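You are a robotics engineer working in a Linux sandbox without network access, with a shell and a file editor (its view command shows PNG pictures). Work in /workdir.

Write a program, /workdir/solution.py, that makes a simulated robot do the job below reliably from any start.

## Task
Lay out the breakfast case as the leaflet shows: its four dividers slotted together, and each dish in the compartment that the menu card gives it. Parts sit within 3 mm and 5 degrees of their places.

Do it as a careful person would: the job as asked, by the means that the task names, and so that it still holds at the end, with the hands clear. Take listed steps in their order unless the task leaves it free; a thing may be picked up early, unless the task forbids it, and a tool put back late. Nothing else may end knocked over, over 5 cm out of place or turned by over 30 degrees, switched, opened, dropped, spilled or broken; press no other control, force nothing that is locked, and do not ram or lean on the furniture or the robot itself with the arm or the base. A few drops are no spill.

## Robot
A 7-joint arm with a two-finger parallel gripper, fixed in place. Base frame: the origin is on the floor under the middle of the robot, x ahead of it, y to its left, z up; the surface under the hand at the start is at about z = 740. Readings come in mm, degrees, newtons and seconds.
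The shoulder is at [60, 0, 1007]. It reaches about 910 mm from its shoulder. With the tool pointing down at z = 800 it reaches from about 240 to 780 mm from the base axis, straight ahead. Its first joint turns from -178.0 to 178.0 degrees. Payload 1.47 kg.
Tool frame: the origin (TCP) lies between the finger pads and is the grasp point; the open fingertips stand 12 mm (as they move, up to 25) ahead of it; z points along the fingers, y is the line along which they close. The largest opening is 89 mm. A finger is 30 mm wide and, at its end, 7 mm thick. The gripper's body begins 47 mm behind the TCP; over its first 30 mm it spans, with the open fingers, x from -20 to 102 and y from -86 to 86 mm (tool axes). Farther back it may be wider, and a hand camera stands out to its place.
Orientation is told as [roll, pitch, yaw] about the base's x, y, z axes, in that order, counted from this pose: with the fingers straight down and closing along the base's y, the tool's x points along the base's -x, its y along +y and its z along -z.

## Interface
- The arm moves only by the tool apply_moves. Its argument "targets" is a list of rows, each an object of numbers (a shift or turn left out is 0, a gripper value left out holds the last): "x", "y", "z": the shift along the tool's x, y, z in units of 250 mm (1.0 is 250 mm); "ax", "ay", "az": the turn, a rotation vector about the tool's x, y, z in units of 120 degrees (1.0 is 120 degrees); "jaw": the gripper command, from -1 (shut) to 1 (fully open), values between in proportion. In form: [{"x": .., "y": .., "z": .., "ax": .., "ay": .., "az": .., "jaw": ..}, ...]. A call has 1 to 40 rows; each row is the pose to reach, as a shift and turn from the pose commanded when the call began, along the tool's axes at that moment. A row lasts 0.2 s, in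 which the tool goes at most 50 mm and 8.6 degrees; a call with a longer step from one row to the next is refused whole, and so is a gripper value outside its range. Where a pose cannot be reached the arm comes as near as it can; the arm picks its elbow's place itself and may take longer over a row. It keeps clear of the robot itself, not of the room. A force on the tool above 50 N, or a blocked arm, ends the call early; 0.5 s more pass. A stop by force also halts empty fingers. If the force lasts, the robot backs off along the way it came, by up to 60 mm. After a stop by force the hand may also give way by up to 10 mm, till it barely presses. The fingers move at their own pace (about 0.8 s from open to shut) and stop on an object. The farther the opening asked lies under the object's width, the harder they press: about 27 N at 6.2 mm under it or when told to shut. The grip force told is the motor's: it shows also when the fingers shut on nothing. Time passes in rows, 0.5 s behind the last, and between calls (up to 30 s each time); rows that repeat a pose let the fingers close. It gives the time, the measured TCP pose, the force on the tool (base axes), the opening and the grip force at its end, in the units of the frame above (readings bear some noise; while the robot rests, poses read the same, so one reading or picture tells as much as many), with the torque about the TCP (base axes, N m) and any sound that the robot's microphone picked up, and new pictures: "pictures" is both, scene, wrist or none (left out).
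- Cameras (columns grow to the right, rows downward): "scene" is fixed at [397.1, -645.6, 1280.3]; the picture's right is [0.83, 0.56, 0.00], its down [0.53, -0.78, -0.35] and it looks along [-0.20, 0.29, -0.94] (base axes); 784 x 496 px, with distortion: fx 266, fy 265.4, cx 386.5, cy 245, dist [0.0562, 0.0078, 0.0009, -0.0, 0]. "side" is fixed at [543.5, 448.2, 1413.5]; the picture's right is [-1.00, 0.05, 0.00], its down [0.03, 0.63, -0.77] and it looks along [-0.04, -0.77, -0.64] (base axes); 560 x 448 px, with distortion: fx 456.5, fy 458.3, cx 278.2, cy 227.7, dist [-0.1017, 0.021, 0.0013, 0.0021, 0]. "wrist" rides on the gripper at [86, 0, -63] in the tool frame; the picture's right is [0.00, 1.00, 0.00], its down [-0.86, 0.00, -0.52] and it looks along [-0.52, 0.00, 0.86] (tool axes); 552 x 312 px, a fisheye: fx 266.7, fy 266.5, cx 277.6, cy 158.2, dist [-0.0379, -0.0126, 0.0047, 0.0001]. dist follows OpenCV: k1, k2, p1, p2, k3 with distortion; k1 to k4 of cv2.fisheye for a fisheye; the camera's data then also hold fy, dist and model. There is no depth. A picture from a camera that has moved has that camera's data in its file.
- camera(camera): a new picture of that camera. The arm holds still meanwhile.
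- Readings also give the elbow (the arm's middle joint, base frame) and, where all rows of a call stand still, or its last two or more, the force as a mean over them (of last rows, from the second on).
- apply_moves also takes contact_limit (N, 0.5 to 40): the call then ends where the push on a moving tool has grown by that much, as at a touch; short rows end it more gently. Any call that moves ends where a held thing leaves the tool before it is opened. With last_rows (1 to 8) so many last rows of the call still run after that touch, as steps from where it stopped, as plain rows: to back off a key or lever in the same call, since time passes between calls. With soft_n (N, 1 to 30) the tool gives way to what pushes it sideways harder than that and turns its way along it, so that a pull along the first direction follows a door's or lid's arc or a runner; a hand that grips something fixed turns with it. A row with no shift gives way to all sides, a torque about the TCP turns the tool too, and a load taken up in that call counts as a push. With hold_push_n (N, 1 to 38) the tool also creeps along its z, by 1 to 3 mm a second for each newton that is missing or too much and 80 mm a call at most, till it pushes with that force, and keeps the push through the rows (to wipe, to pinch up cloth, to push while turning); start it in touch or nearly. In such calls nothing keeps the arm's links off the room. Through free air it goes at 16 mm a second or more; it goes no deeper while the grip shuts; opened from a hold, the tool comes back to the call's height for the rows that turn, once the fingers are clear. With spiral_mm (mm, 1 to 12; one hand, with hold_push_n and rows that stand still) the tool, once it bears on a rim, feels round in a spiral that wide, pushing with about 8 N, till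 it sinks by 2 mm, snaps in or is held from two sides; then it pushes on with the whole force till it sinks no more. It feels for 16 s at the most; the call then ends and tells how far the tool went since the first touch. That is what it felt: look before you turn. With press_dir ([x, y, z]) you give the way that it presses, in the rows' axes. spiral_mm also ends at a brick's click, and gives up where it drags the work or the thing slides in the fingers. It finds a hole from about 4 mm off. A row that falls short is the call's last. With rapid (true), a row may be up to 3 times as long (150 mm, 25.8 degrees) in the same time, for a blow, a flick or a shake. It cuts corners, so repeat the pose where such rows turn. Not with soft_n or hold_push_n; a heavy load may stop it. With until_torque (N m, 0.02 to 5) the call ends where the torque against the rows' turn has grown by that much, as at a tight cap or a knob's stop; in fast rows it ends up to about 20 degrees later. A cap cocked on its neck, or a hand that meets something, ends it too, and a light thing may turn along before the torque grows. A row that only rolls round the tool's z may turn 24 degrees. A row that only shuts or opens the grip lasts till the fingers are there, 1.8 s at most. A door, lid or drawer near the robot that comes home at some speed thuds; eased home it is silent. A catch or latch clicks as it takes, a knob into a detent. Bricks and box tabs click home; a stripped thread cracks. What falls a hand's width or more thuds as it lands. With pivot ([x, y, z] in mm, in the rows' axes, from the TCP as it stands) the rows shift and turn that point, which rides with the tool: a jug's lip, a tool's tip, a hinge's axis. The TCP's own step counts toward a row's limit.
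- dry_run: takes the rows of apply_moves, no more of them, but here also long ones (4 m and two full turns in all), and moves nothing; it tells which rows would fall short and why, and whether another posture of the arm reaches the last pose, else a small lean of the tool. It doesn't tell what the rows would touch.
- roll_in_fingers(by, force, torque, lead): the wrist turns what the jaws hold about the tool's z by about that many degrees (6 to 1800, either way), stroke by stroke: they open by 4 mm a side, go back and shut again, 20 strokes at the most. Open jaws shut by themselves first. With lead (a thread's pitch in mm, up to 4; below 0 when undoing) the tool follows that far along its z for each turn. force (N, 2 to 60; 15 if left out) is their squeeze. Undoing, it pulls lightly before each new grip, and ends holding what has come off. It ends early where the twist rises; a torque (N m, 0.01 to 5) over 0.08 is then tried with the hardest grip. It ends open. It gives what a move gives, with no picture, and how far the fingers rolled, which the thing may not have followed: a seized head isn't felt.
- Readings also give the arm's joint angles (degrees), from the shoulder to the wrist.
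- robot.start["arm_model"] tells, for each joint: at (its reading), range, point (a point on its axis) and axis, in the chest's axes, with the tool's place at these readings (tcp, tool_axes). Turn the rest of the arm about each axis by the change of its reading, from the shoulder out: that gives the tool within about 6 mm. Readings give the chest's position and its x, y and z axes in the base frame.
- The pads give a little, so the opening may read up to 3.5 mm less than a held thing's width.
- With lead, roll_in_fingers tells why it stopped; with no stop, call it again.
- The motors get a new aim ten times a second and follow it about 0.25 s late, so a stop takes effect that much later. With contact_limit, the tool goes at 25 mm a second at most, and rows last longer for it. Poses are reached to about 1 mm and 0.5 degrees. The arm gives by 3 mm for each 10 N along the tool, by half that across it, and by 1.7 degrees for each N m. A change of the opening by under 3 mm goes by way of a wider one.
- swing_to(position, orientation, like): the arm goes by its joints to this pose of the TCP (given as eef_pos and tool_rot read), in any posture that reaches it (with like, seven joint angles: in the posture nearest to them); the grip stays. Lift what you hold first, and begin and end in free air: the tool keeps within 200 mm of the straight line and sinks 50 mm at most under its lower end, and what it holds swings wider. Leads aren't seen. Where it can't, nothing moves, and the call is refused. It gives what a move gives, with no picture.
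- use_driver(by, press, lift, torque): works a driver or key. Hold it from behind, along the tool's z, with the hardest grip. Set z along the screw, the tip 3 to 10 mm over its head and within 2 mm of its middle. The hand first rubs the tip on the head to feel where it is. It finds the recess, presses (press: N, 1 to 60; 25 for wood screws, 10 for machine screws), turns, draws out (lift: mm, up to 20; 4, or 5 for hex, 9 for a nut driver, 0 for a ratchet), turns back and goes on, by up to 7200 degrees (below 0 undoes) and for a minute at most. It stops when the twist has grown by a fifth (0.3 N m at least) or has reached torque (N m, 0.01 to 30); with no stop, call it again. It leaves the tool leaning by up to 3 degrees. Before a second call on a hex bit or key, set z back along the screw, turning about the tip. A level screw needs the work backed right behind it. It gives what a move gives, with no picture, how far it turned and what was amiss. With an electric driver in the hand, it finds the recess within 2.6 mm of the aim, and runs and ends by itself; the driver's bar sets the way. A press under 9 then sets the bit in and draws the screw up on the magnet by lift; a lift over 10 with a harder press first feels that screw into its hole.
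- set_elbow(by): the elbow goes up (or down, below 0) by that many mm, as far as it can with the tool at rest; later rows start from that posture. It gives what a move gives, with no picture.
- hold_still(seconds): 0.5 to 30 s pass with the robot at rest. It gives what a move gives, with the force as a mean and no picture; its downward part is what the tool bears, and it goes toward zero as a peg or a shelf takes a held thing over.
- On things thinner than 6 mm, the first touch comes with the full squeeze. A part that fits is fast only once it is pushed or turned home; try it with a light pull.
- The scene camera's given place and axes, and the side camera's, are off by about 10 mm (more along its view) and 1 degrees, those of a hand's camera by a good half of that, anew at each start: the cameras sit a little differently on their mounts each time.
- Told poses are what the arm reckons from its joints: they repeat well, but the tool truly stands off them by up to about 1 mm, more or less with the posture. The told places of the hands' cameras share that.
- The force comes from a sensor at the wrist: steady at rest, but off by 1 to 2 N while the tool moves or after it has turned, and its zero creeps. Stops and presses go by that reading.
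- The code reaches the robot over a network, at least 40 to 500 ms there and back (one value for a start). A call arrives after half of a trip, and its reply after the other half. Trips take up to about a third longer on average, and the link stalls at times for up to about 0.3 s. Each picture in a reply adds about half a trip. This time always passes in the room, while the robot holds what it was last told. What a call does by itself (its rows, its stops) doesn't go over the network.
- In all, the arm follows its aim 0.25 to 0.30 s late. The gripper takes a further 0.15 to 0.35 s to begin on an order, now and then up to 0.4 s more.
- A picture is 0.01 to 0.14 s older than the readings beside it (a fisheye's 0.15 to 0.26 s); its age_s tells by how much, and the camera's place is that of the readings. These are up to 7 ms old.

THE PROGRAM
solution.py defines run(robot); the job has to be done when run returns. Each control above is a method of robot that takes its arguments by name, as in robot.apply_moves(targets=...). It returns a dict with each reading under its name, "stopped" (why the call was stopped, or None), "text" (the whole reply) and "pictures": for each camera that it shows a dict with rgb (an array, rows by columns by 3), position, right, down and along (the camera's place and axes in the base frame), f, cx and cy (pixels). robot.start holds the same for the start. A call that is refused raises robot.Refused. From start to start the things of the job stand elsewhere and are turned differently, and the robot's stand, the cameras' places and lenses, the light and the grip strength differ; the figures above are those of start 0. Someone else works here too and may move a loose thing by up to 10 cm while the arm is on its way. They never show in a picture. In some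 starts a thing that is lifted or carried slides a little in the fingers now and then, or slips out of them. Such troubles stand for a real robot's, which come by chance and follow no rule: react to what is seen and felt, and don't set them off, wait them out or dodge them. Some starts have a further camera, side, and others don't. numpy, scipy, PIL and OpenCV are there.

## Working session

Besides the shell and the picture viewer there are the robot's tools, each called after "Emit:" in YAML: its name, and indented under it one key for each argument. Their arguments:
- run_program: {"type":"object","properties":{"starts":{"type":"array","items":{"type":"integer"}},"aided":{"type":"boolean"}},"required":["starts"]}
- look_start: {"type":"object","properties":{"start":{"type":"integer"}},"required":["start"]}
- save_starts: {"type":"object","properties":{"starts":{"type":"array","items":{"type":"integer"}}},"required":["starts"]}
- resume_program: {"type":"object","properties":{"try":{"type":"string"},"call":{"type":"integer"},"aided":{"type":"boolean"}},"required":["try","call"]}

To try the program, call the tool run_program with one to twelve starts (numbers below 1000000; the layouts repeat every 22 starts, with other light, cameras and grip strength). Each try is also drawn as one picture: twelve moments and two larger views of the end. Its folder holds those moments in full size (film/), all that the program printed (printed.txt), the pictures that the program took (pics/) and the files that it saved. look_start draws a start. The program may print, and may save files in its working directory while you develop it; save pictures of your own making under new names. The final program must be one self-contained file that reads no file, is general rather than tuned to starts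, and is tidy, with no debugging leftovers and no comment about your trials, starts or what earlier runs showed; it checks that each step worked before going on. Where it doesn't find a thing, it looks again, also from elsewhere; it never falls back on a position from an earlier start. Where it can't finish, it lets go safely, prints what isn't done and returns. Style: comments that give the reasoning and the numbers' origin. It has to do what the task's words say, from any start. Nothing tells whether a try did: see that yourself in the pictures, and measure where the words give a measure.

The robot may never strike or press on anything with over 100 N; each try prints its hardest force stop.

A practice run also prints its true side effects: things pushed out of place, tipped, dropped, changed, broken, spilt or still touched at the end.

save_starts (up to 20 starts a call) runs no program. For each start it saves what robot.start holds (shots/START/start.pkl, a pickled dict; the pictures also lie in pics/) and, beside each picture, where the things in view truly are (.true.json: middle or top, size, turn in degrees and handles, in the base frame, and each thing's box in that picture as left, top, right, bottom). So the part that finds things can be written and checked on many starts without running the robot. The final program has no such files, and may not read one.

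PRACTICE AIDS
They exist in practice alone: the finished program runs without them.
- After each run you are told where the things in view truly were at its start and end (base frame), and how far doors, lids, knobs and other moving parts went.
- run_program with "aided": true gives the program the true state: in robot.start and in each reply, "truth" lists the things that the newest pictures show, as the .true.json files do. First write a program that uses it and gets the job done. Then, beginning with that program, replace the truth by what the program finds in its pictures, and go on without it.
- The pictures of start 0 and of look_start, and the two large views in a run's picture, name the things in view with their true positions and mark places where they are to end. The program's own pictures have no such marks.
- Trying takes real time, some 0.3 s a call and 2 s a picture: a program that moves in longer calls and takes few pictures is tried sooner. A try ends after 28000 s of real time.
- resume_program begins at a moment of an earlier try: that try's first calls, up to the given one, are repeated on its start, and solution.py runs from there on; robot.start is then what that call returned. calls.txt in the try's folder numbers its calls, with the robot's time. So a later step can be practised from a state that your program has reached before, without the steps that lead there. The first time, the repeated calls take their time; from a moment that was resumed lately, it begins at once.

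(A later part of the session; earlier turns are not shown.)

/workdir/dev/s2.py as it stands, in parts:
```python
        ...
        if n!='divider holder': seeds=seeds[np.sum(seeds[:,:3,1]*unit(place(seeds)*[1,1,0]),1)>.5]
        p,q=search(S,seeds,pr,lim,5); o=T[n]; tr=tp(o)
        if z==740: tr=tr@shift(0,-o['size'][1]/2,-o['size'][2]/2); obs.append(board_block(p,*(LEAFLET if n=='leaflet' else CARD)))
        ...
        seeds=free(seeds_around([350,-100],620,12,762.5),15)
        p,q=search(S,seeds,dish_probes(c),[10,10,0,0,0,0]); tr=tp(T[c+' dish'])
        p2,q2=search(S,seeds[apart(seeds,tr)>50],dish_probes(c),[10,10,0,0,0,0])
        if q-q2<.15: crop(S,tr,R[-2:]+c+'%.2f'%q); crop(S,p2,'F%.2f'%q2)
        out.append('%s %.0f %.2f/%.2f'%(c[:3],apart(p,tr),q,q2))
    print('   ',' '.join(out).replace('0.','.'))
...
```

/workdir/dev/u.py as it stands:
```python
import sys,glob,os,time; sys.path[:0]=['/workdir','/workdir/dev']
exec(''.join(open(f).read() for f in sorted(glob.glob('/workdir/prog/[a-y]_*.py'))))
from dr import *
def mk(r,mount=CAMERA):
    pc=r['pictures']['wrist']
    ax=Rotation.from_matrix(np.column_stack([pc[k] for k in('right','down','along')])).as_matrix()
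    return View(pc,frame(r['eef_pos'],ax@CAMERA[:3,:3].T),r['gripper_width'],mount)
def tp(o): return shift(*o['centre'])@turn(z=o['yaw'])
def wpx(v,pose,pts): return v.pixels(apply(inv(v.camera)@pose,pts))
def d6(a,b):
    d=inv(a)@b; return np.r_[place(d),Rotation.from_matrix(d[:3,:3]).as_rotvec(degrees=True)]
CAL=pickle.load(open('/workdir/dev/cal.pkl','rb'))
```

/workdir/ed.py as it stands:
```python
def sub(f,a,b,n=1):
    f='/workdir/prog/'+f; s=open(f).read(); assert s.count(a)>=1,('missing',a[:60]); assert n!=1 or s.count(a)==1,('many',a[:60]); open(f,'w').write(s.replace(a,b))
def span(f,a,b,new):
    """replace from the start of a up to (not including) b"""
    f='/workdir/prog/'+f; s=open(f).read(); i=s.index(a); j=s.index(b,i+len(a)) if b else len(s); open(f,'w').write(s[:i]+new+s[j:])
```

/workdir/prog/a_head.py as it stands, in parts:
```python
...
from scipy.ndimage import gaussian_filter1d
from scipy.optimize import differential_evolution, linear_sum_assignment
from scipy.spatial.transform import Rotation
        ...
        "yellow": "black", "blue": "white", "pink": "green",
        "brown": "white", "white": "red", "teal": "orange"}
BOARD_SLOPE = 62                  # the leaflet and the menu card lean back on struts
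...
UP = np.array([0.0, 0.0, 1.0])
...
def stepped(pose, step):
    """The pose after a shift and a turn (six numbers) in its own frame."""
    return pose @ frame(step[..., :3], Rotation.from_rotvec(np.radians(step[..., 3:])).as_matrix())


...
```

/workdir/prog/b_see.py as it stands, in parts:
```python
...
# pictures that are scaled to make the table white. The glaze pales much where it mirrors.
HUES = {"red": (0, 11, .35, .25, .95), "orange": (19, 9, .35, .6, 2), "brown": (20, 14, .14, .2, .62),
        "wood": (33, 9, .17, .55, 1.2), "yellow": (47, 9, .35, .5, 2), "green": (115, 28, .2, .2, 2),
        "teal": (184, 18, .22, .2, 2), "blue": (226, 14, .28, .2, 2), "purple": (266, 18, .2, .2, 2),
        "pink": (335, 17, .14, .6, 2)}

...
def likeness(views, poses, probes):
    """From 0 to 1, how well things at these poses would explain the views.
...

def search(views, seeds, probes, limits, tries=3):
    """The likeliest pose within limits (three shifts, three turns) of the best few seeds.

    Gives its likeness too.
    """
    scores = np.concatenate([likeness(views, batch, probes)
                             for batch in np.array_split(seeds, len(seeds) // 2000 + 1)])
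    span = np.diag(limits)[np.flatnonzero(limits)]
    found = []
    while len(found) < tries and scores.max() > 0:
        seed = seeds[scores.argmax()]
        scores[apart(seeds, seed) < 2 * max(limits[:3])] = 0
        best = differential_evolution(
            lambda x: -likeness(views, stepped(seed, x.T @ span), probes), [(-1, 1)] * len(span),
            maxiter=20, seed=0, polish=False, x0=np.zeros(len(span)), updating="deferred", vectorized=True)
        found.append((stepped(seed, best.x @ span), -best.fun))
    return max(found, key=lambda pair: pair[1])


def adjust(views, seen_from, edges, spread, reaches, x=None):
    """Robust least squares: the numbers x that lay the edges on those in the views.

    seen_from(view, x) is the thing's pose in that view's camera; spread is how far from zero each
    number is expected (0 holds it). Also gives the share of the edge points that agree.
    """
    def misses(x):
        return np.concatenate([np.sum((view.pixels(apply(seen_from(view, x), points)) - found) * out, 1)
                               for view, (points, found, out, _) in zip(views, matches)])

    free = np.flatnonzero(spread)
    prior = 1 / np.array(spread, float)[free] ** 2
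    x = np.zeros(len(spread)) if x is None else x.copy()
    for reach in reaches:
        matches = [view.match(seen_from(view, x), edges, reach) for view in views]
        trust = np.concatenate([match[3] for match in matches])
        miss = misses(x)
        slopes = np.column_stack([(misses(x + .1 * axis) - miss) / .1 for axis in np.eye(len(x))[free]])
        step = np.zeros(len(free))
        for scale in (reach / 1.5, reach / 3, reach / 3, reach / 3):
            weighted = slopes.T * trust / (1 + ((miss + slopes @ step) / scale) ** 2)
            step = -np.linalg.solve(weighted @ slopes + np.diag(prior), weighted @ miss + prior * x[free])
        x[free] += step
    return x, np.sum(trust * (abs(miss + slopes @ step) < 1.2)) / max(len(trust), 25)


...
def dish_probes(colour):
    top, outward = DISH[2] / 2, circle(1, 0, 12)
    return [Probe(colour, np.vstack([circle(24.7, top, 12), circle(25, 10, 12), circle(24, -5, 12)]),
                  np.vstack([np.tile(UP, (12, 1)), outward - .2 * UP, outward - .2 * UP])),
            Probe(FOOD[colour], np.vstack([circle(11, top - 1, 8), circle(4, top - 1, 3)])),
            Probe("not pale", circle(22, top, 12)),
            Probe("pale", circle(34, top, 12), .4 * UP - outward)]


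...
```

View /workdir/v/a.png

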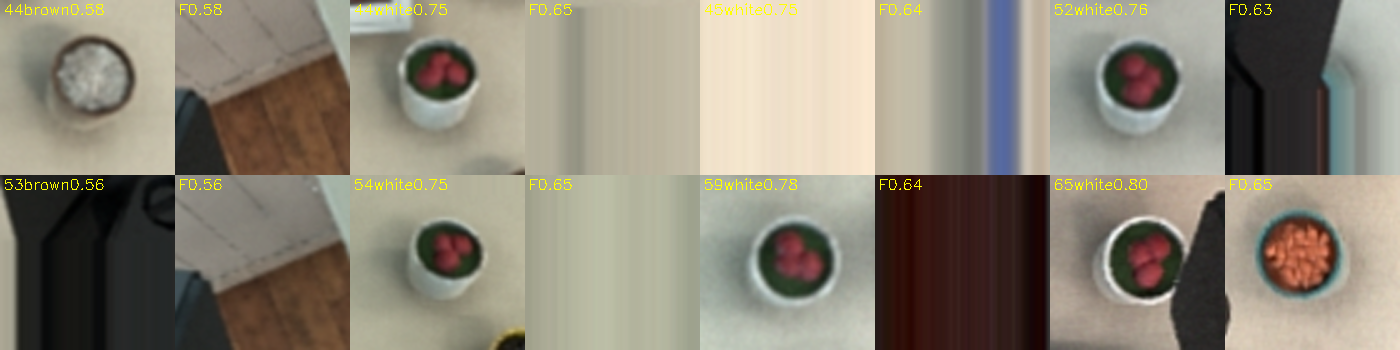

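```bash
cd /workdir && python3 - <<'E'
from ed import *
f='b_see.py'
span(f,'def search','def adjust','''def search(views, seeds, probes, spread):
    """The likeliest pose and its likeness.

    The best seeds climb by random steps of this spread (three shifts, three turns); each round
    keeps fewer of them and takes shorter steps.
    """
    random = np.random.default_rng(0)
    poses = seeds
    scores = np.concatenate([likeness(views, batch, probes)
                             for batch in np.array_split(seeds, len(seeds) // 2000 + 1)])
    for stage, keep in enumerate((128, 96, 64, 32, 16, 8, 4, 2, 1)):
        steps = random.normal(size=(max(12, 160 // keep), 6)) * spread * .75 ** stage
        steps[0] = 0
        tried = stepped(poses[np.argsort(-scores)[:keep], None], steps)
        scores = likeness(views, tried.reshape(-1, 4, 4), probes).reshape(len(tried), -1)
        poses, scores = tried[np.arange(len(tried)), scores.argmax(1)], scores.max(1)
    return poses[0], scores[0]


''')
sub('a_head.py','differential_evolution, ','')
sub('a_head.py','"white": "red"','"white": "plum"')
sub(f,'"pink": (335, 17, .14, .6, 2)}','"pink": (335, 17, .14, .6, 2), "plum": (351, 8, .35, .25, .95)}')
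sub(f,'outward - .2 * UP, outward - .2 * UP','outward - .45 * UP, outward - .45 * UP')
sub(f,'"brown": (20, 14, .14, .2, .62)','"brown": (18, 16, .12, .2, .65)')
E
cd dev; sed -i 's/search(S,seeds,pr,lim,5)/search(S,seeds,pr,np.array(lim)*.6)/; s/\[10,10,0,0,0,0\]/[5,5,0,0,0,0]/g' s2.py; sed -i "s|out.append('%s %.0f %.2f/%.2f'%(c\[:3\],apart(p,tr),q,q2))|F=lambda p:max(fit([v],p,DISH_EDGES,[3,3,0,0,0,0],(3,2))[1] for v in S); out.append('%s %.0f %.2f/%.2f(%.1f/%.1f)'%(c[:2],apart(p,tr),q,q2,F(p),F(p2)))|" s2.py; python3 s2.py
```

```text
44 leaf [5. 2. 2.] 0.78 divi [ 4. -1.  0.] 0.85 menu [2. 2. 0.] 0.89 True 0.65 8
    pu 1 .78/.37(.9/1.0) or 1 .88/.42(1.0/1.0) gr 1 .92/.37(1.0/.9) ye 1 .91/.41(1.0/.4) bl 1 .96/.44(1.0/.5) pi 1 .82/.47(1.0/1.0) br 1 .84/.57(.5/.1) wh 1 .75/.49(1.0/.5) te 1 .72/.35(1.0/.2)
45 leaf [5. 2. 1.] 0.78 divi [-1. -0.  0.] 0.85 menu [ 1. -1.  1.] 0.89 True 0.68 8
    pu 1 .73/.37(1.0/1.0) or 2 .91/.41(1.0/1.0) gr 2 .95/.37(1.0/.8) ye 2 .95/.39(1.0/.8) bl 2 .90/.38(1.0/.3) pi 1 .75/.44(1.0/1.0) br 1 .86/.56(1.0/.0) wh 2 .77/.57(1.0/.5) te 1 .70/.30(.8/.2)
47 leaf [ 3.  6. -0.] 0.80 divi [ 4. -1. -0.] 0.88 menu [ 1.  1. -1.] 0.89 True 0.61 8
    pu 1 .89/.37(.7/1.0) or 1 .96/.38(1.0/1.0) gr 2 .95/.37(1.0/.7) ye 1 .95/.43(1.0/.3) bl 1 .93/.45(1.0/.1) pi 1 .81/.45(1.0/1.0) br 1 .90/.58(.6/.3) wh 1 .80/.56(1.0/.5) te 1 .81/.31(1.0/.0)
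50 leaf [-7. -2.  0.] 0.77 divi [ 1. -1. -1.] 0.87 menu [-1.  1. -0.] 0.90 True 0.64 8
    pu 1 .82/.37(.8/1.0) or 2 .90/.39(1.0/1.0) gr 1 .95/.37(1.0/.8) ye 2 .96/.42(1.0/.1) bl 2 .98/.47(1.0/.1) pi 1 .82/.44(1.0/1.0) br 1 .87/.55(.6/.1) wh 1 .77/.54(1.0/.6) te 2 .87/.33(1.0/.0)
52 leaf [-6. -5. -0.] 0.77 divi [ 4. -2.  0.] 0.86 menu [-1.  1. -0.] 0.81 True 0.41 8
    pu 3 .83/.37(1.0/1.0) or 3 .94/.35(1.0/1.0) gr 3 .94/.38(1.0/1.0) ye 2 .96/.45(1.0/.2) bl 3 .91/.47(1.0/.3) pi 3 .77/.46(1.0/1.0) br 3 .85/.56(.7/.0) wh 2 .77/.39(1.0/.2) te 2 .87/.34(1.0/.0)
53 leaf [5. 3. 2.] 0.75 divi [ 2. -1.  0.] 0.83 menu [3. 2. 1.] 0.90 True 0.81 8
    pu 2 .72/.37(.9/.9) or 1 .92/.41(1.0/1.0) gr 2 .89/.36(.9/.8) ye 1 .96/.41(1.0/.3) bl 1 .94/.45(1.0/.1) pi 1 .79/.44(1.0/1.0) br 2 .78/.56(.4/.4) wh 2 .77/.49(1.0/.5) te 2 .79/.35(1.0/.0)
54 leaf [6. 1. 2.] 0.80 divi [ 4. -1.  1.] 0.86 menu [-0. -0.  0.] 0.88 True 0.51 8
    pu 2 .80/.37(1.0/1.0) or 1 .93/.42(1.0/1.0) gr 2 .92/.36(1.0/1.0) ye 2 .94/.42(1.0/.3) bl 1 .94/.33(1.0/.6) pi 2 .76/.46(1.0/1.0) br 2 .82/.56(.6/.1) wh 5 .73/.55(1.0/.4) te 2 .68/.31(.9/.1)
58 leaf [6. 1. 2.] 0.79 divi [ 0.  1. -0.] 0.85 menu [ 0.  2. -0.] 0.81 True 0.4 8
    pu 2 .77/.37(.9/1.0) or 2 .94/.45(1.0/1.0) gr 2 .94/.37(1.0/.9) ye 2 .93/.42(1.0/.3) bl 1 .92/.47(1.0/.1) pi 1 .80/.47(1.0/1.0) br 1 .88/.57(.5/.0) wh 2 .81/.55(1.0/.5) te 2 .81/.30(1.0/.2)
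59 leaf [ 3.  5. -1.] 0.74 divi [-2. -1. -1.] 0.84 menu [ 0. -1.  0.] 0.91 True 0.84 8
    pu 1 .78/.37(.9/1.0) or 1 .92/.35(1.0/1.0) gr 1 .90/.36(1.0/.9) ye 2 .94/.44(1.0/.1) bl 3 .89/.47(1.0/.1) pi 2 .75/.46(1.0/1.0) br 2 .80/.56(.6/.2) wh 2 .78/.56(1.0/.5) te 1 .70/.29(1.0/.1)
62 leaf [7. 3. 3.] 0.74 divi [ 5. -1. -0.] 0.86 menu [ 0.  1. -1.] 0.81 True 0.38 8
    pu 2 .77/.37(1.0/1.0) or 2 .92/.37(1.0/1.0) gr 1 .91/.37(1.0/.9) ye 1 .95/.42(1.0/.4) bl 1 .95/.51(1.0/.3) pi 2 .81/.45(1.0/1.0) br 1 .80/.55(.6/.2) wh 1 .78/.59(1.0/.5) te 1 .83/.33(1.0/.2)
63 leaf [ 2.  8. -0.] 0.80 divi [3. 0. 1.] 0.86 menu [ 0.  1. -1.] 0.87 True 0.58 8
    pu 1 .77/.37(1.0/.9) or 1 .92/.47(1.0/1.0) gr 2 .93/.37(.9/1.0) ye 1 .95/.39(1.0/.3) bl 1 .91/.46(1.0/.2) pi 1 .75/.46(1.0/1.0) br 1 .87/.58(.6/.0) wh 2 .78/.53(1.0/.5) te 1 .76/.29(1.0/.1)
65 leaf [6. 1. 2.] 0.77 divi [ 2. -1.  0.] 0.88 menu [-0.  1. -0.] 0.88 True 0.54 8
    pu 1 .86/.37(1.0/1.0) or 1 .94/.42(1.0/1.0) gr 1 .92/.37(1.0/1.0) ye 1 .96/.44(1.0/.1) bl 1 .97/.35(1.0/.2) pi 1 .78/.45(1.0/1.0) br 1 .86/.54(.8/.1) wh 2 .81/.58(1.0/.6) te 1 .82/.29(1.0/.3)Traceback (most recent call last):
  File "/workdir/dev/s2.py", line 26, in <module>
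    show(ims,8,2.5,lab)
    ~~~~^^^^^^^^^^^^^^^
  File "/workdir/ld.py", line 12, in show
    def show(ims,cols=3,scale=1.0,labels=None,out='/workdir/v/a.png'): _m([np.ascontiguousarray(np.clip(i,0,255).astype(np.uint8)[...,::-1]) for i in ims],cols,scale,out,labels)
                                                                       ~~^^^^^^^^^^^^^^^^^^^^^^^^^^^^^^^^^^^^^^^^^^^^^^^^^^^^^^^^^^^^^^^^^^^^^^^^^^^^^^^^^^^^^^^^^^^^^^^^^^^^^^^^
  File "/workdir/mont.py", line 7, in mont
    cv2.imwrite(out,np.vstack([np.hstack(ims[j:j+cols]) for j in range(0,len(ims),cols)]))
                    ~~~~~~~~~^^^^^^^^^^^^^^^^^^^^^^^^^^^^^^^^^^^^^^^^^^^^^^^^^^^^^^^^^^^^
    return _nx.concatenate(arrs, 0, dtype=dtype, casting=casting)
           ~~~~~~~~~~~~~~~^^^^^^^^^^^^^^^^^^^^^^^^^^^^^^^^^^^^^^^
ValueError: need at least one array to concatenate
```

```bash
cd /workdir && ls && ls prog dev src runs | head -100 && cat prog/a_head.py
```

```text
an1.py
an2.py
an3.py
dev
ed.py
ld.py
mont.py
pics
prog
reach.py
runs
shots
solution.py
src
start0
tr.py
v
dev:
cal.pkl
core.py
dr.py
mounts.pkl
s1.py
s2.py
t1.py
t2.py
t3.py
t4.py
t5.py
t6.py
t7.py
t8.py
t9.py
u.py

prog:
a_head.py
b_see.py

runs:
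003_start1
004_start13
005_start1
006_start1
007_start1
008_start1
008_start13
008_start15
008_start19
008_start23
008_start3
009_start44
009_start45
009_start47
009_start50
009_start52
009_start53
009_start54
009_start58
009_start59
009_start62
009_start63
009_start65

src:
x1.py
x2.py
x3.py
x4.py
x5.py
xlib.py
"""Lays out the breakfast case: long dividers, short dividers, then the dishes row by row.

Everything is found with the wrist camera, whose mount is first calibrated on the case. Each
part is looked at just before it is gripped, measured in the hand, lowered to a touch and
checked in its place. Lengths are in mm, angles in degrees, forces in N; a pose is a 4 x 4
matrix in the base frame.
"""
import itertools
from collections import namedtuple

import cv2
import numpy as np
from numpy.linalg import inv, norm
from scipy.ndimage import gaussian_filter1d
from scipy.optimize import linear_sum_assignment
from scipy.spatial.transform import Rotation

# ---------------------------------------------------------------------------------------------
# The kit, as measured on its parts. A part's frame lies at its middle, z up, x along its length.

TABLE = 740.0
CASE = np.array([222.0, 204.0, 30.0])
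WALL = 6.0
FLOOR = 8.0                       # the case's floor, and the holder's slots, above the table
CELL = np.array([72.0, 66.0])     # from one compartment to the next
HOLDER = np.array([120.0, 200.0, 16.0])
SLOTS = ((-78, "red"), (-26, "red"), (26, "black"), (78, "black"))     # along the holder's y
DIVIDER = {"red": np.array([209.0, 6.0, 26.0]), "black": np.array([190.0, 6.0, 26.0])}
DISH = np.array([52.0, 52.0, 45.0])
BORE = 23.3                       # inner radius of a dish's rim
FOOD = {"purple": "yellow", "orange": "green", "green": "yellow",      # the colour in each dish
        "yellow": "black", "blue": "white", "pink": "green",
        "brown": "white", "white": "plum", "teal": "orange"}
BOARD_SLOPE = 62                  # the leaflet and the menu card lean back on struts
LEAFLET = (420, 305)              # width, and length up the slope
CARD = (180, 216)


class Trouble(Exception):
    """A step did not work."""


# ---------------------------------------------------------------------------------------------
# Geometry. The helpers take single poses and stacks of poses alike.

UP = np.array([0.0, 0.0, 1.0])


def unit(v):
    return v / np.maximum(norm(v, axis=-1, keepdims=True), 1e-9)


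def wrap(angle):
    return (angle + 180) % 360 - 180


def heading(v):
    return np.degrees(np.arctan2(v[1], v[0]))


def between(a, b):
    return np.degrees(np.arccos(np.clip(unit(a) @ unit(b), -1, 1)))


def grid(*axes):
    return np.array(list(itertools.product(*axes)), float)


def circle(radius, z, count):
    angle = np.linspace(0, 2 * np.pi, count, endpoint=False)
    return np.column_stack([radius * np.cos(angle), radius * np.sin(angle), np.full(count, z)])


def frame(origin, axes=np.eye(3)):
    pose = np.zeros(np.broadcast_shapes(np.shape(origin)[:-1], axes.shape[:-2]) + (4, 4))
    pose[..., :3, :3], pose[..., :3, 3], pose[..., 3, 3] = axes, origin, 1
    return pose


def shift(x=0.0, y=0.0, z=0.0):
    return frame([x, y, z])


def turn(x=0.0, y=0.0, z=0.0):
    """The pose of a rotation vector."""
    return frame(np.zeros(3), cv2.Rodrigues(np.radians([x, y, z]))[0])


def stepped(pose, step):
    """The pose after a shift and a turn (six numbers) in its own frame."""
    return pose @ frame(step[..., :3], Rotation.from_rotvec(np.radians(step[..., 3:])).as_matrix())


def place(pose):
    return pose[..., :3, 3]


def apart(a, b):
    return norm(place(a) - place(b), axis=-1)


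def apply(pose, points):
    return points @ np.swapaxes(pose[..., :3, :3], -1, -2) + place(pose)[..., None, :]


def gap(points, pose, size):
    """How far points are from a box, or from a dish; below zero inside."""
    local = abs(apply(inv(pose), points))
    if size is DISH:
        local[..., :2] = norm(local[..., :2], axis=-1, keepdims=True) * [1, 0]
    beyond = local - size / 2
    return norm(np.maximum(beyond, 0), axis=-1) + np.minimum(beyond.max(-1), 0)


def board_block(foot, width, length):
    """A leaning board with the room behind it, as a box."""
    return foot @ turn(x=BOARD_SLOPE) @ shift(0, length / 2, -150), np.array([width, length, 300.0])


def standing(xy, yaw, size, base=TABLE):
    """The pose of a thing of this size that stands upright."""
    return shift(*xy[:2], base + size[2] / 2) @ turn(z=yaw)


# ---------------------------------------------------------------------------------------------
# The robot's shape, from its description.

SHOULDER = np.array([60.0, 0.0, 1007.0])
DOWN = turn(y=180)                # the tool's pose at zero roll, pitch and yaw
CAMERA = shift(86, 0, -63.4) @ turn(y=-31.14) @ turn(z=90)             # in the tool's frame
WIDEST = 89.0


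def azimuth(pose):
    return heading(place(pose) - SHOULDER)


def fingertip(opening):
    """How far the tips stand ahead of the TCP: the links swing them back as they open."""
    return np.interp(opening, [0, 24, 44, 70, WIDEST], [24.5, 25, 23.7, 19, 12])


def finger_blocks(opening):
    """The corners of each finger's plate, of the rib on its back and of its link."""
    pad, tip = opening / 2, fingertip(opening)
    plate = grid([-15, 15], [pad, pad + 7], [tip, tip - 31])
    rib = grid([-7, 7], [pad, pad + 14], [tip - 6, tip - 60])
    link = np.vstack([grid([-15, 15], [pad + 2, pad + 20], [tip - 32, tip - 80]),
                      grid([-15, 15], [pad + 50], [tip - 62, tip - 90])])
    return [block * [1, side, 1] for side in (-1, 1) for block in (plate, rib, link)]
```

```bash
cd /workdir && cat prog/b_see.py
```

```text
# ---------------------------------------------------------------------------------------------
# Seeing. A thing is described by probes (points that should show a colour), which find it, and
# by edges (dark on their inner side), which fix its pose to a fraction of a pixel.

# Hue, its tolerance, least saturation, least and most brightness: measured on the parts in
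# pictures that are scaled to make the table white. The glaze pales much where it mirrors.
HUES = {"red": (0, 11, .35, .25, .95), "orange": (19, 9, .35, .6, 2), "brown": (18, 16, .12, .2, .65),
        "wood": (33, 9, .17, .55, 1.2), "yellow": (47, 9, .35, .5, 2), "green": (115, 28, .2, .2, 2),
        "teal": (184, 18, .22, .2, 2), "blue": (226, 14, .28, .2, 2), "purple": (266, 18, .2, .2, 2),
        "pink": (335, 17, .14, .6, 2), "plum": (351, 8, .35, .25, .95)}

Probe = namedtuple("Probe", "colour points normals", defaults=[UP])
# An edge counts where its face is turned to the camera and the face beyond it is not.
Edges = namedtuple("Edges", "points tangents normals beyond")


def ramp(value, zero, one):
    return np.clip((value - zero) / (one - zero), 0, 1)


class View:
    """One wrist picture. Its maps hold NaN where the fingers or the lens's rim hide the room."""

    def __init__(self, picture, tool, opening, mount):
        self.picture, self.tool, self.opening = picture, tool, opening
        self.camera = tool @ mount
        rgb = picture["rgb"].astype(np.float32)
        clear = np.zeros(rgb.shape[:2], np.uint8)
        cv2.circle(clear, (round(picture["cx"]), round(picture["cy"])), rgb.shape[1] // 2 - 4, 1, -1)
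        for block in finger_blocks(opening):
            corners = self.pixels(apply(inv(mount), block)).round().astype(np.int32)
            cv2.fillConvexPoly(clear, cv2.convexHull(corners), 0)
        clear = cv2.erode(clear, np.ones((5, 5), np.uint8)) > 0
        self.veil = np.where(clear, 0, np.nan).astype(np.float32)
        # The table fills most of the pale pixels: it gives the exposure and the colour cast.
        shown = rgb[clear][::7]
        rgb /= np.median(shown[shown.min(1) >= .7 * np.percentile(shown.min(1), 92)], 0) + 1e-3
        rgb = cv2.GaussianBlur(rgb, (0, 0), .7)
        self.hsv = cv2.cvtColor(rgb, cv2.COLOR_RGB2HSV)
        self.grey = rgb.mean(2) + self.veil
        self.maps = {}

    def pixels(self, points):
        """Where points in the camera's frame show (OpenCV's fisheye model)."""
        lens = self.picture
        x, y, z = np.moveaxis(points, -1, 0).astype(np.float32, order="C")
        off_axis = np.sqrt(x * x + y * y) + 1e-6
        angle = np.minimum(np.arctan2(off_axis, z), 1.5)
        scale = angle * np.polyval(np.float32([*lens["dist"][::-1], 1]), angle * angle) / off_axis
        return np.stack([x * scale * float(lens["f"]) + float(lens["cx"]),
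                         y * scale * float(lens["fy"]) + float(lens["cy"])], -1)

    def shows(self, colour):
        """How well each pixel fits a colour, from 0 to 1."""
        if colour not in self.maps:
            hue, saturation, value = cv2.split(self.hsv)
            if colour.startswith("not "):
                fit = 1 - self.shows(colour[4:])
            elif colour == "black":
                fit = ramp(value, .6, .36) * ramp(saturation * value, .16, .08)
            elif colour == "white":
                fit = ramp(value, .5, .8) * ramp(saturation, .2, .1)
            elif colour == "vivid":
                fit = ramp(saturation, .14, .28)
            elif colour == "pale":                                # table or paper, also in shade
                fit = ramp(value, .42, .7) * ramp(saturation, .26, .16)
            else:
                middle, tolerance, vivid, darkest, lightest = HUES[colour]
                fit = (np.exp(-.5 * (wrap(hue - middle) / tolerance) ** 2)
                       * ramp(saturation, .4 * vivid, vivid)
                       * ramp(value, .6 * darkest, darkest) * ramp(value, 1.3 * lightest, lightest))
            self.maps[colour] = fit + self.veil
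        return self.maps[colour]

    def colour_at(self, poses, probe):
        """The fit at each point of a probe, for poses in the camera's frame; NaN if unseen."""
        fit = sample(self.shows(probe.colour), self.pixels(apply(poses, probe.points)))
        return np.where(facing(poses, probe.points, probe.normals), fit, np.nan)

    def match(self, pose, edges, reach):
        """For each visible edge point, the best step from dark to light within reach pixels.

        Gives the points, the pixels of the steps, the outward directions there and weights.
        """
        shown = facing(pose, edges.points, edges.normals) & ~facing(pose, edges.points, edges.beyond)
        at = self.pixels(apply(pose, edges.points))
        along = unit(self.pixels(apply(pose, edges.points + edges.tangents)) - at)
        out = along[:, ::-1] * np.float32([-1, 1])
        blur = max(1.2, reach / 1.5)                              # in samples, two to the pixel
        pad = round(3 * blur)
        offsets = np.arange(-2 * reach - pad, 2 * reach + pad + 1, dtype=np.float32) / 2
        lines = at[:, None] + offsets[:, None] * out[:, None]
        strips = np.mean([sample(self.grey, lines + k * along[:, None]) for k in (-1.5, 0, 1.5)], 0)
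        shown &= np.isfinite(strips[:, len(offsets) // 2 - 4:][:, :9]).all(1)
        steps = gaussian_filter1d(strips[shown], blur, order=1, truncate=3)[:, pad:-pad] * 2.5 * blur
        before, middle, after, offsets = steps[:, :-2], steps[:, 1:-1], steps[:, 2:], offsets[pad + 1:-pad - 1]
        peaks = np.where((middle > before) & (middle > after), middle, 0) * (1 - .3 * (offsets / reach) ** 2)
        refined = np.nan_to_num(offsets + np.clip((after - before) / (8 * middle - 4 * (before + after) + 1e-9), -.25, .25))
        offset = np.take_along_axis(refined, peaks.argmax(1)[:, None], 1)
        return edges.points[shown], at[shown] + offset * out[shown], out[shown], ramp(peaks.max(1), .02, .12)


def sample(image, pixels):
    return cv2.remap(image, pixels, None, cv2.INTER_LINEAR, borderValue=np.nan)


def facing(poses, points, normals):
    """Which points lie on a surface that is turned to the camera, for poses in its frame."""
    normals = np.broadcast_to(normals, points.shape)
    return place(inv(poses)) @ normals.T > np.sum(normals * points, 1)


def likeness(views, poses, probes):
    """From 0 to 1, how well things at these poses would explain the views.

    Near views count most. It is a geometric mean over the probes, as all of them have to fit.
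    """
    local = [inv(view.camera) @ poses for view in views]
    weights = [(400 / np.maximum(norm(place(seen), axis=1), 100)) ** 4 for seen in local]
    logs = []
    for probe in probes:
        fits = [view.colour_at(seen, probe) for view, seen in zip(views, local)]
        total = sum(weight * np.nansum(fit, 1) for weight, fit in zip(weights, fits))
        count = sum(weight * np.isfinite(fit).sum(1) for weight, fit in zip(weights, fits))
        logs.append(np.log(.02 + total / (count + .01 * len(probe.points))))
    return np.exp(np.mean(logs, 0))


def search(views, seeds, probes, spread):
    """The likeliest pose and its likeness.

    The best seeds climb by random steps of this spread (three shifts, three turns); each round
    keeps fewer of them and takes shorter steps.
    """
    random = np.random.default_rng(0)
    poses = seeds
    scores = np.concatenate([likeness(views, batch, probes)
                             for batch in np.array_split(seeds, len(seeds) // 2000 + 1)])
    for stage, keep in enumerate((128, 96, 64, 32, 16, 8, 4, 2, 1)):
        steps = random.normal(size=(max(12, 160 // keep), 6)) * spread * .75 ** stage
        steps[0] = 0
        tried = stepped(poses[np.argsort(-scores)[:keep], None], steps)
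        scores = likeness(views, tried.reshape(-1, 4, 4), probes).reshape(len(tried), -1)
        poses, scores = tried[np.arange(len(tried)), scores.argmax(1)], scores.max(1)
    return poses[0], scores[0]


def adjust(views, seen_from, edges, spread, reaches, x=None):
    """Robust least squares: the numbers x that lay the edges on those in the views.

    seen_from(view, x) is the thing's pose in that view's camera; spread is how far from zero each
    number is expected (0 holds it). Also gives the share of the edge points that agree.
    """
    def misses(x):
        return np.concatenate([np.sum((view.pixels(apply(seen_from(view, x), points)) - found) * out, 1)
                               for view, (points, found, out, _) in zip(views, matches)])

    free = np.flatnonzero(spread)
    prior = 1 / np.array(spread, float)[free] ** 2
    x = np.zeros(len(spread)) if x is None else x.copy()
    for reach in reaches:
        matches = [view.match(seen_from(view, x), edges, reach) for view in views]
        trust = np.concatenate([match[3] for match in matches])
        miss = misses(x)
        slopes = np.column_stack([(misses(x + .1 * axis) - miss) / .1 for axis in np.eye(len(x))[free]])
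        step = np.zeros(len(free))
        for scale in (reach / 1.5, reach / 3, reach / 3, reach / 3):
            weighted = slopes.T * trust / (1 + ((miss + slopes @ step) / scale) ** 2)
            step = -np.linalg.solve(weighted @ slopes + np.diag(prior), weighted @ miss + prior * x[free])
        x[free] += step
    return x, np.sum(trust * (abs(miss + slopes @ step) < 1.2)) / max(len(trust), 25)


def fit(views, pose, edges, spread, reaches=(6, 4, 3, 2)):
    """The pose nearby that fits the edges in the views, and the share of them that agree."""
    x, agreement = adjust(views, lambda view, x: inv(view.camera) @ stepped(pose, x), edges, spread, reaches)
    return stepped(pose, x), agreement


def seeds_around(middle, radius, spacing, z, yaws=(0,)):
    """Upright poses on a grid over a disc."""
    steps = np.arange(-(radius // spacing), radius // spacing + 1) * spacing
    spots = grid(steps, steps, [0])
    spots = spots[norm(spots, axis=1) <= radius] + [*middle[:2], z]
    return np.concatenate([frame(spots) @ turn(z=yaw) for yaw in yaws])


# ---------------------------------------------------------------------------------------------
# What the things look like.

def level_edges(points, tangents):
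    normals = np.tile(UP, (len(points), 1))
    return Edges(points, tangents, normals, -normals)


def rectangle(length, width, z, spacing):
    """The edges of a level rectangle, counter-clockwise as seen from above."""
    corners = np.array([[1, 1, 0], [-1, 1, 0], [-1, -1, 0], [1, -1, 0]]) * [length / 2, width / 2, 0]
    points, tangents = [], []
    for start, end in zip(corners, np.roll(corners, -1, 0)):
        count = max(4, round(norm(end - start) / spacing))
        points += list(np.linspace(start, end, count + 2)[1:-1] + z * UP)
        tangents += [unit(end - start)] * count
    return level_edges(np.array(points), np.array(tangents))


def joined(*parts):
    return Edges(*map(np.vstack, zip(*parts)))


def box_edges(size, spacing):
    """The outline of a box from any side."""
    faces = []
    for face in (turn(), turn(x=180), turn(x=90), turn(x=-90), turn(y=90), turn(y=-90)):
        length, width, height = abs(size @ face[:3, :3])
        edges = rectangle(length, width, height / 2, spacing)
        faces.append([apply(face, part) for part in edges._replace(beyond=np.cross(edges.tangents, UP))])
    return joined(*faces)


def case_rim(inset, spacing):
    return rectangle(CASE[0] - 2 * inset, CASE[1] - 2 * inset, CASE[2] / 2, spacing)


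def on_board(colour, points):
    """A probe on a leaning board, whose frame lies at the middle of its foot with x to the right."""
    slope = turn(x=BOARD_SLOPE)
    return Probe(colour, apply(slope, points), slope[:3, 2])


def around(middles, offsets):
    return (middles[:, None] + offsets).reshape(-1, 3)


# The glossy rim is lighter than the wall inside it and darker than the table outside it.
CASE_EDGES = joined(case_rim(0, 5), case_rim(WALL, 5))
CASE_PROBES = [Probe("not pale", case_rim(5, 35).points), Probe("pale", case_rim(-8, 35).points),
               Probe("black", case_rim(3, 35).points),
               Probe("red", grid([-85, -36, 36, 85], [-75, -33, 33, 75], [FLOOR]))]

# The inside of a dish is in shade, so its rim stands out whatever its colour.
DISH_EDGES = level_edges(circle(BORE, DISH[2] / 2, 72), np.cross(UP, circle(1, 0, 72)))

DISCS = grid([163.5, 111, 58.5], [-53, 0, 53], [0])[:, [1, 0, 2]]      # 37 wide, back row first
CARD_PROBES = [on_board("vivid", around(DISCS[row:row + 3], circle(13, 0, 6))) for row in (0, 3, 6)]
CARD_PROBES += [on_board("white", around(DISCS[column::3], circle(26, 0, 6))) for column in range(3)]
PANELS = grid([-150, -50, 50, 150], [66, 193], [0])                    # the leaflet's eight drawings
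LEAFLET_PROBES = [on_board("not pale", around(PANELS[column:column + 2], grid([-33, 0, 33], [-12, 12], [0])))
                  for column in (0, 2, 4, 6)]
LEAFLET_PROBES += [on_board("pale", around(PANELS, grid([-51, 51], [0], [0]))),
                   on_board("pale", around(PANELS, grid([-25, 25], [-46, 50], [0])))]


def dish_probes(colour):
    top, outward = DISH[2] / 2, circle(1, 0, 12)
    return [Probe(colour, np.vstack([circle(24.7, top, 12), circle(25, 10, 12), circle(24, -5, 12)]),
                  np.vstack([np.tile(UP, (12, 1)), outward - .45 * UP, outward - .45 * UP])),
            Probe(FOOD[colour], np.vstack([circle(11, top - 1, 8), circle(4, top - 1, 3)])),
            Probe("not pale", circle(22, top, 12)),
            Probe("pale", circle(34, top, 12), .4 * UP - outward)]


def holder_probes(filled):
    """The holder with dividers in the slots of these numbers."""
    top = HOLDER[2] / 2
    probes = [Probe("wood", grid([-52, -20, 20, 52], [-92, -52, 0, 52, 92], [top])),
              Probe("white", np.vstack([grid([-72, 72], [-52, 0, 52], [-top]),
                                        grid([-40, 0, 40], [-125, 125], [-top])])),
              Probe("not pale", grid([-50, -20, 20, 50], [y for y, _ in SLOTS], [top]))]
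    for y, colour in (SLOTS[slot] for slot in filled):
        length, _, height = DIVIDER[colour]
        probes.append(Probe(colour, grid(np.linspace(-.47, .47, 10) * length, [y], [height - 4])))
    return probes


def read_menu(views, card):
    """The colours of the card's nine discs, back row first and from left to right."""
    colours = list(FOOD)
    fits = [[likeness(views, card[None], [on_board(colour, disc + circle(10, 0, 8))])[0]
             for colour in colours] for disc in DISCS]
    discs, chosen = linear_sum_assignment(np.log(fits), maximize=True)
    return [colours[k] for k in chosen], np.array(fits)[discs, chosen].min()


def calibrate(views, case):
    """The camera's true mount and the case's pose, from views of the case with the hand turned.

    An error of the mount turns with the hand while the case stays, which tells the two apart.
    """
    def seen_from(view, x):
        return inv(view.tool @ stepped(CAMERA, x[:6])) @ stepped(case, x[6:])

    spread = [8, 8, 12, 1, 1, 1, 20, 20, 0, 0, 0, 5]              # twice the mount's told error
    # The outer edge goes first: from far off the two edges of the rim cannot be told apart.
    x, _ = adjust(views, seen_from, case_rim(0, 5), spread, (24, 16, 10, 6, 4))
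    x, agreement = adjust(views, seen_from, CASE_EDGES, spread, (3, 2, 2), x)
    return stepped(CAMERA, x[:6]), stepped(case, x[6:]), agreement
```

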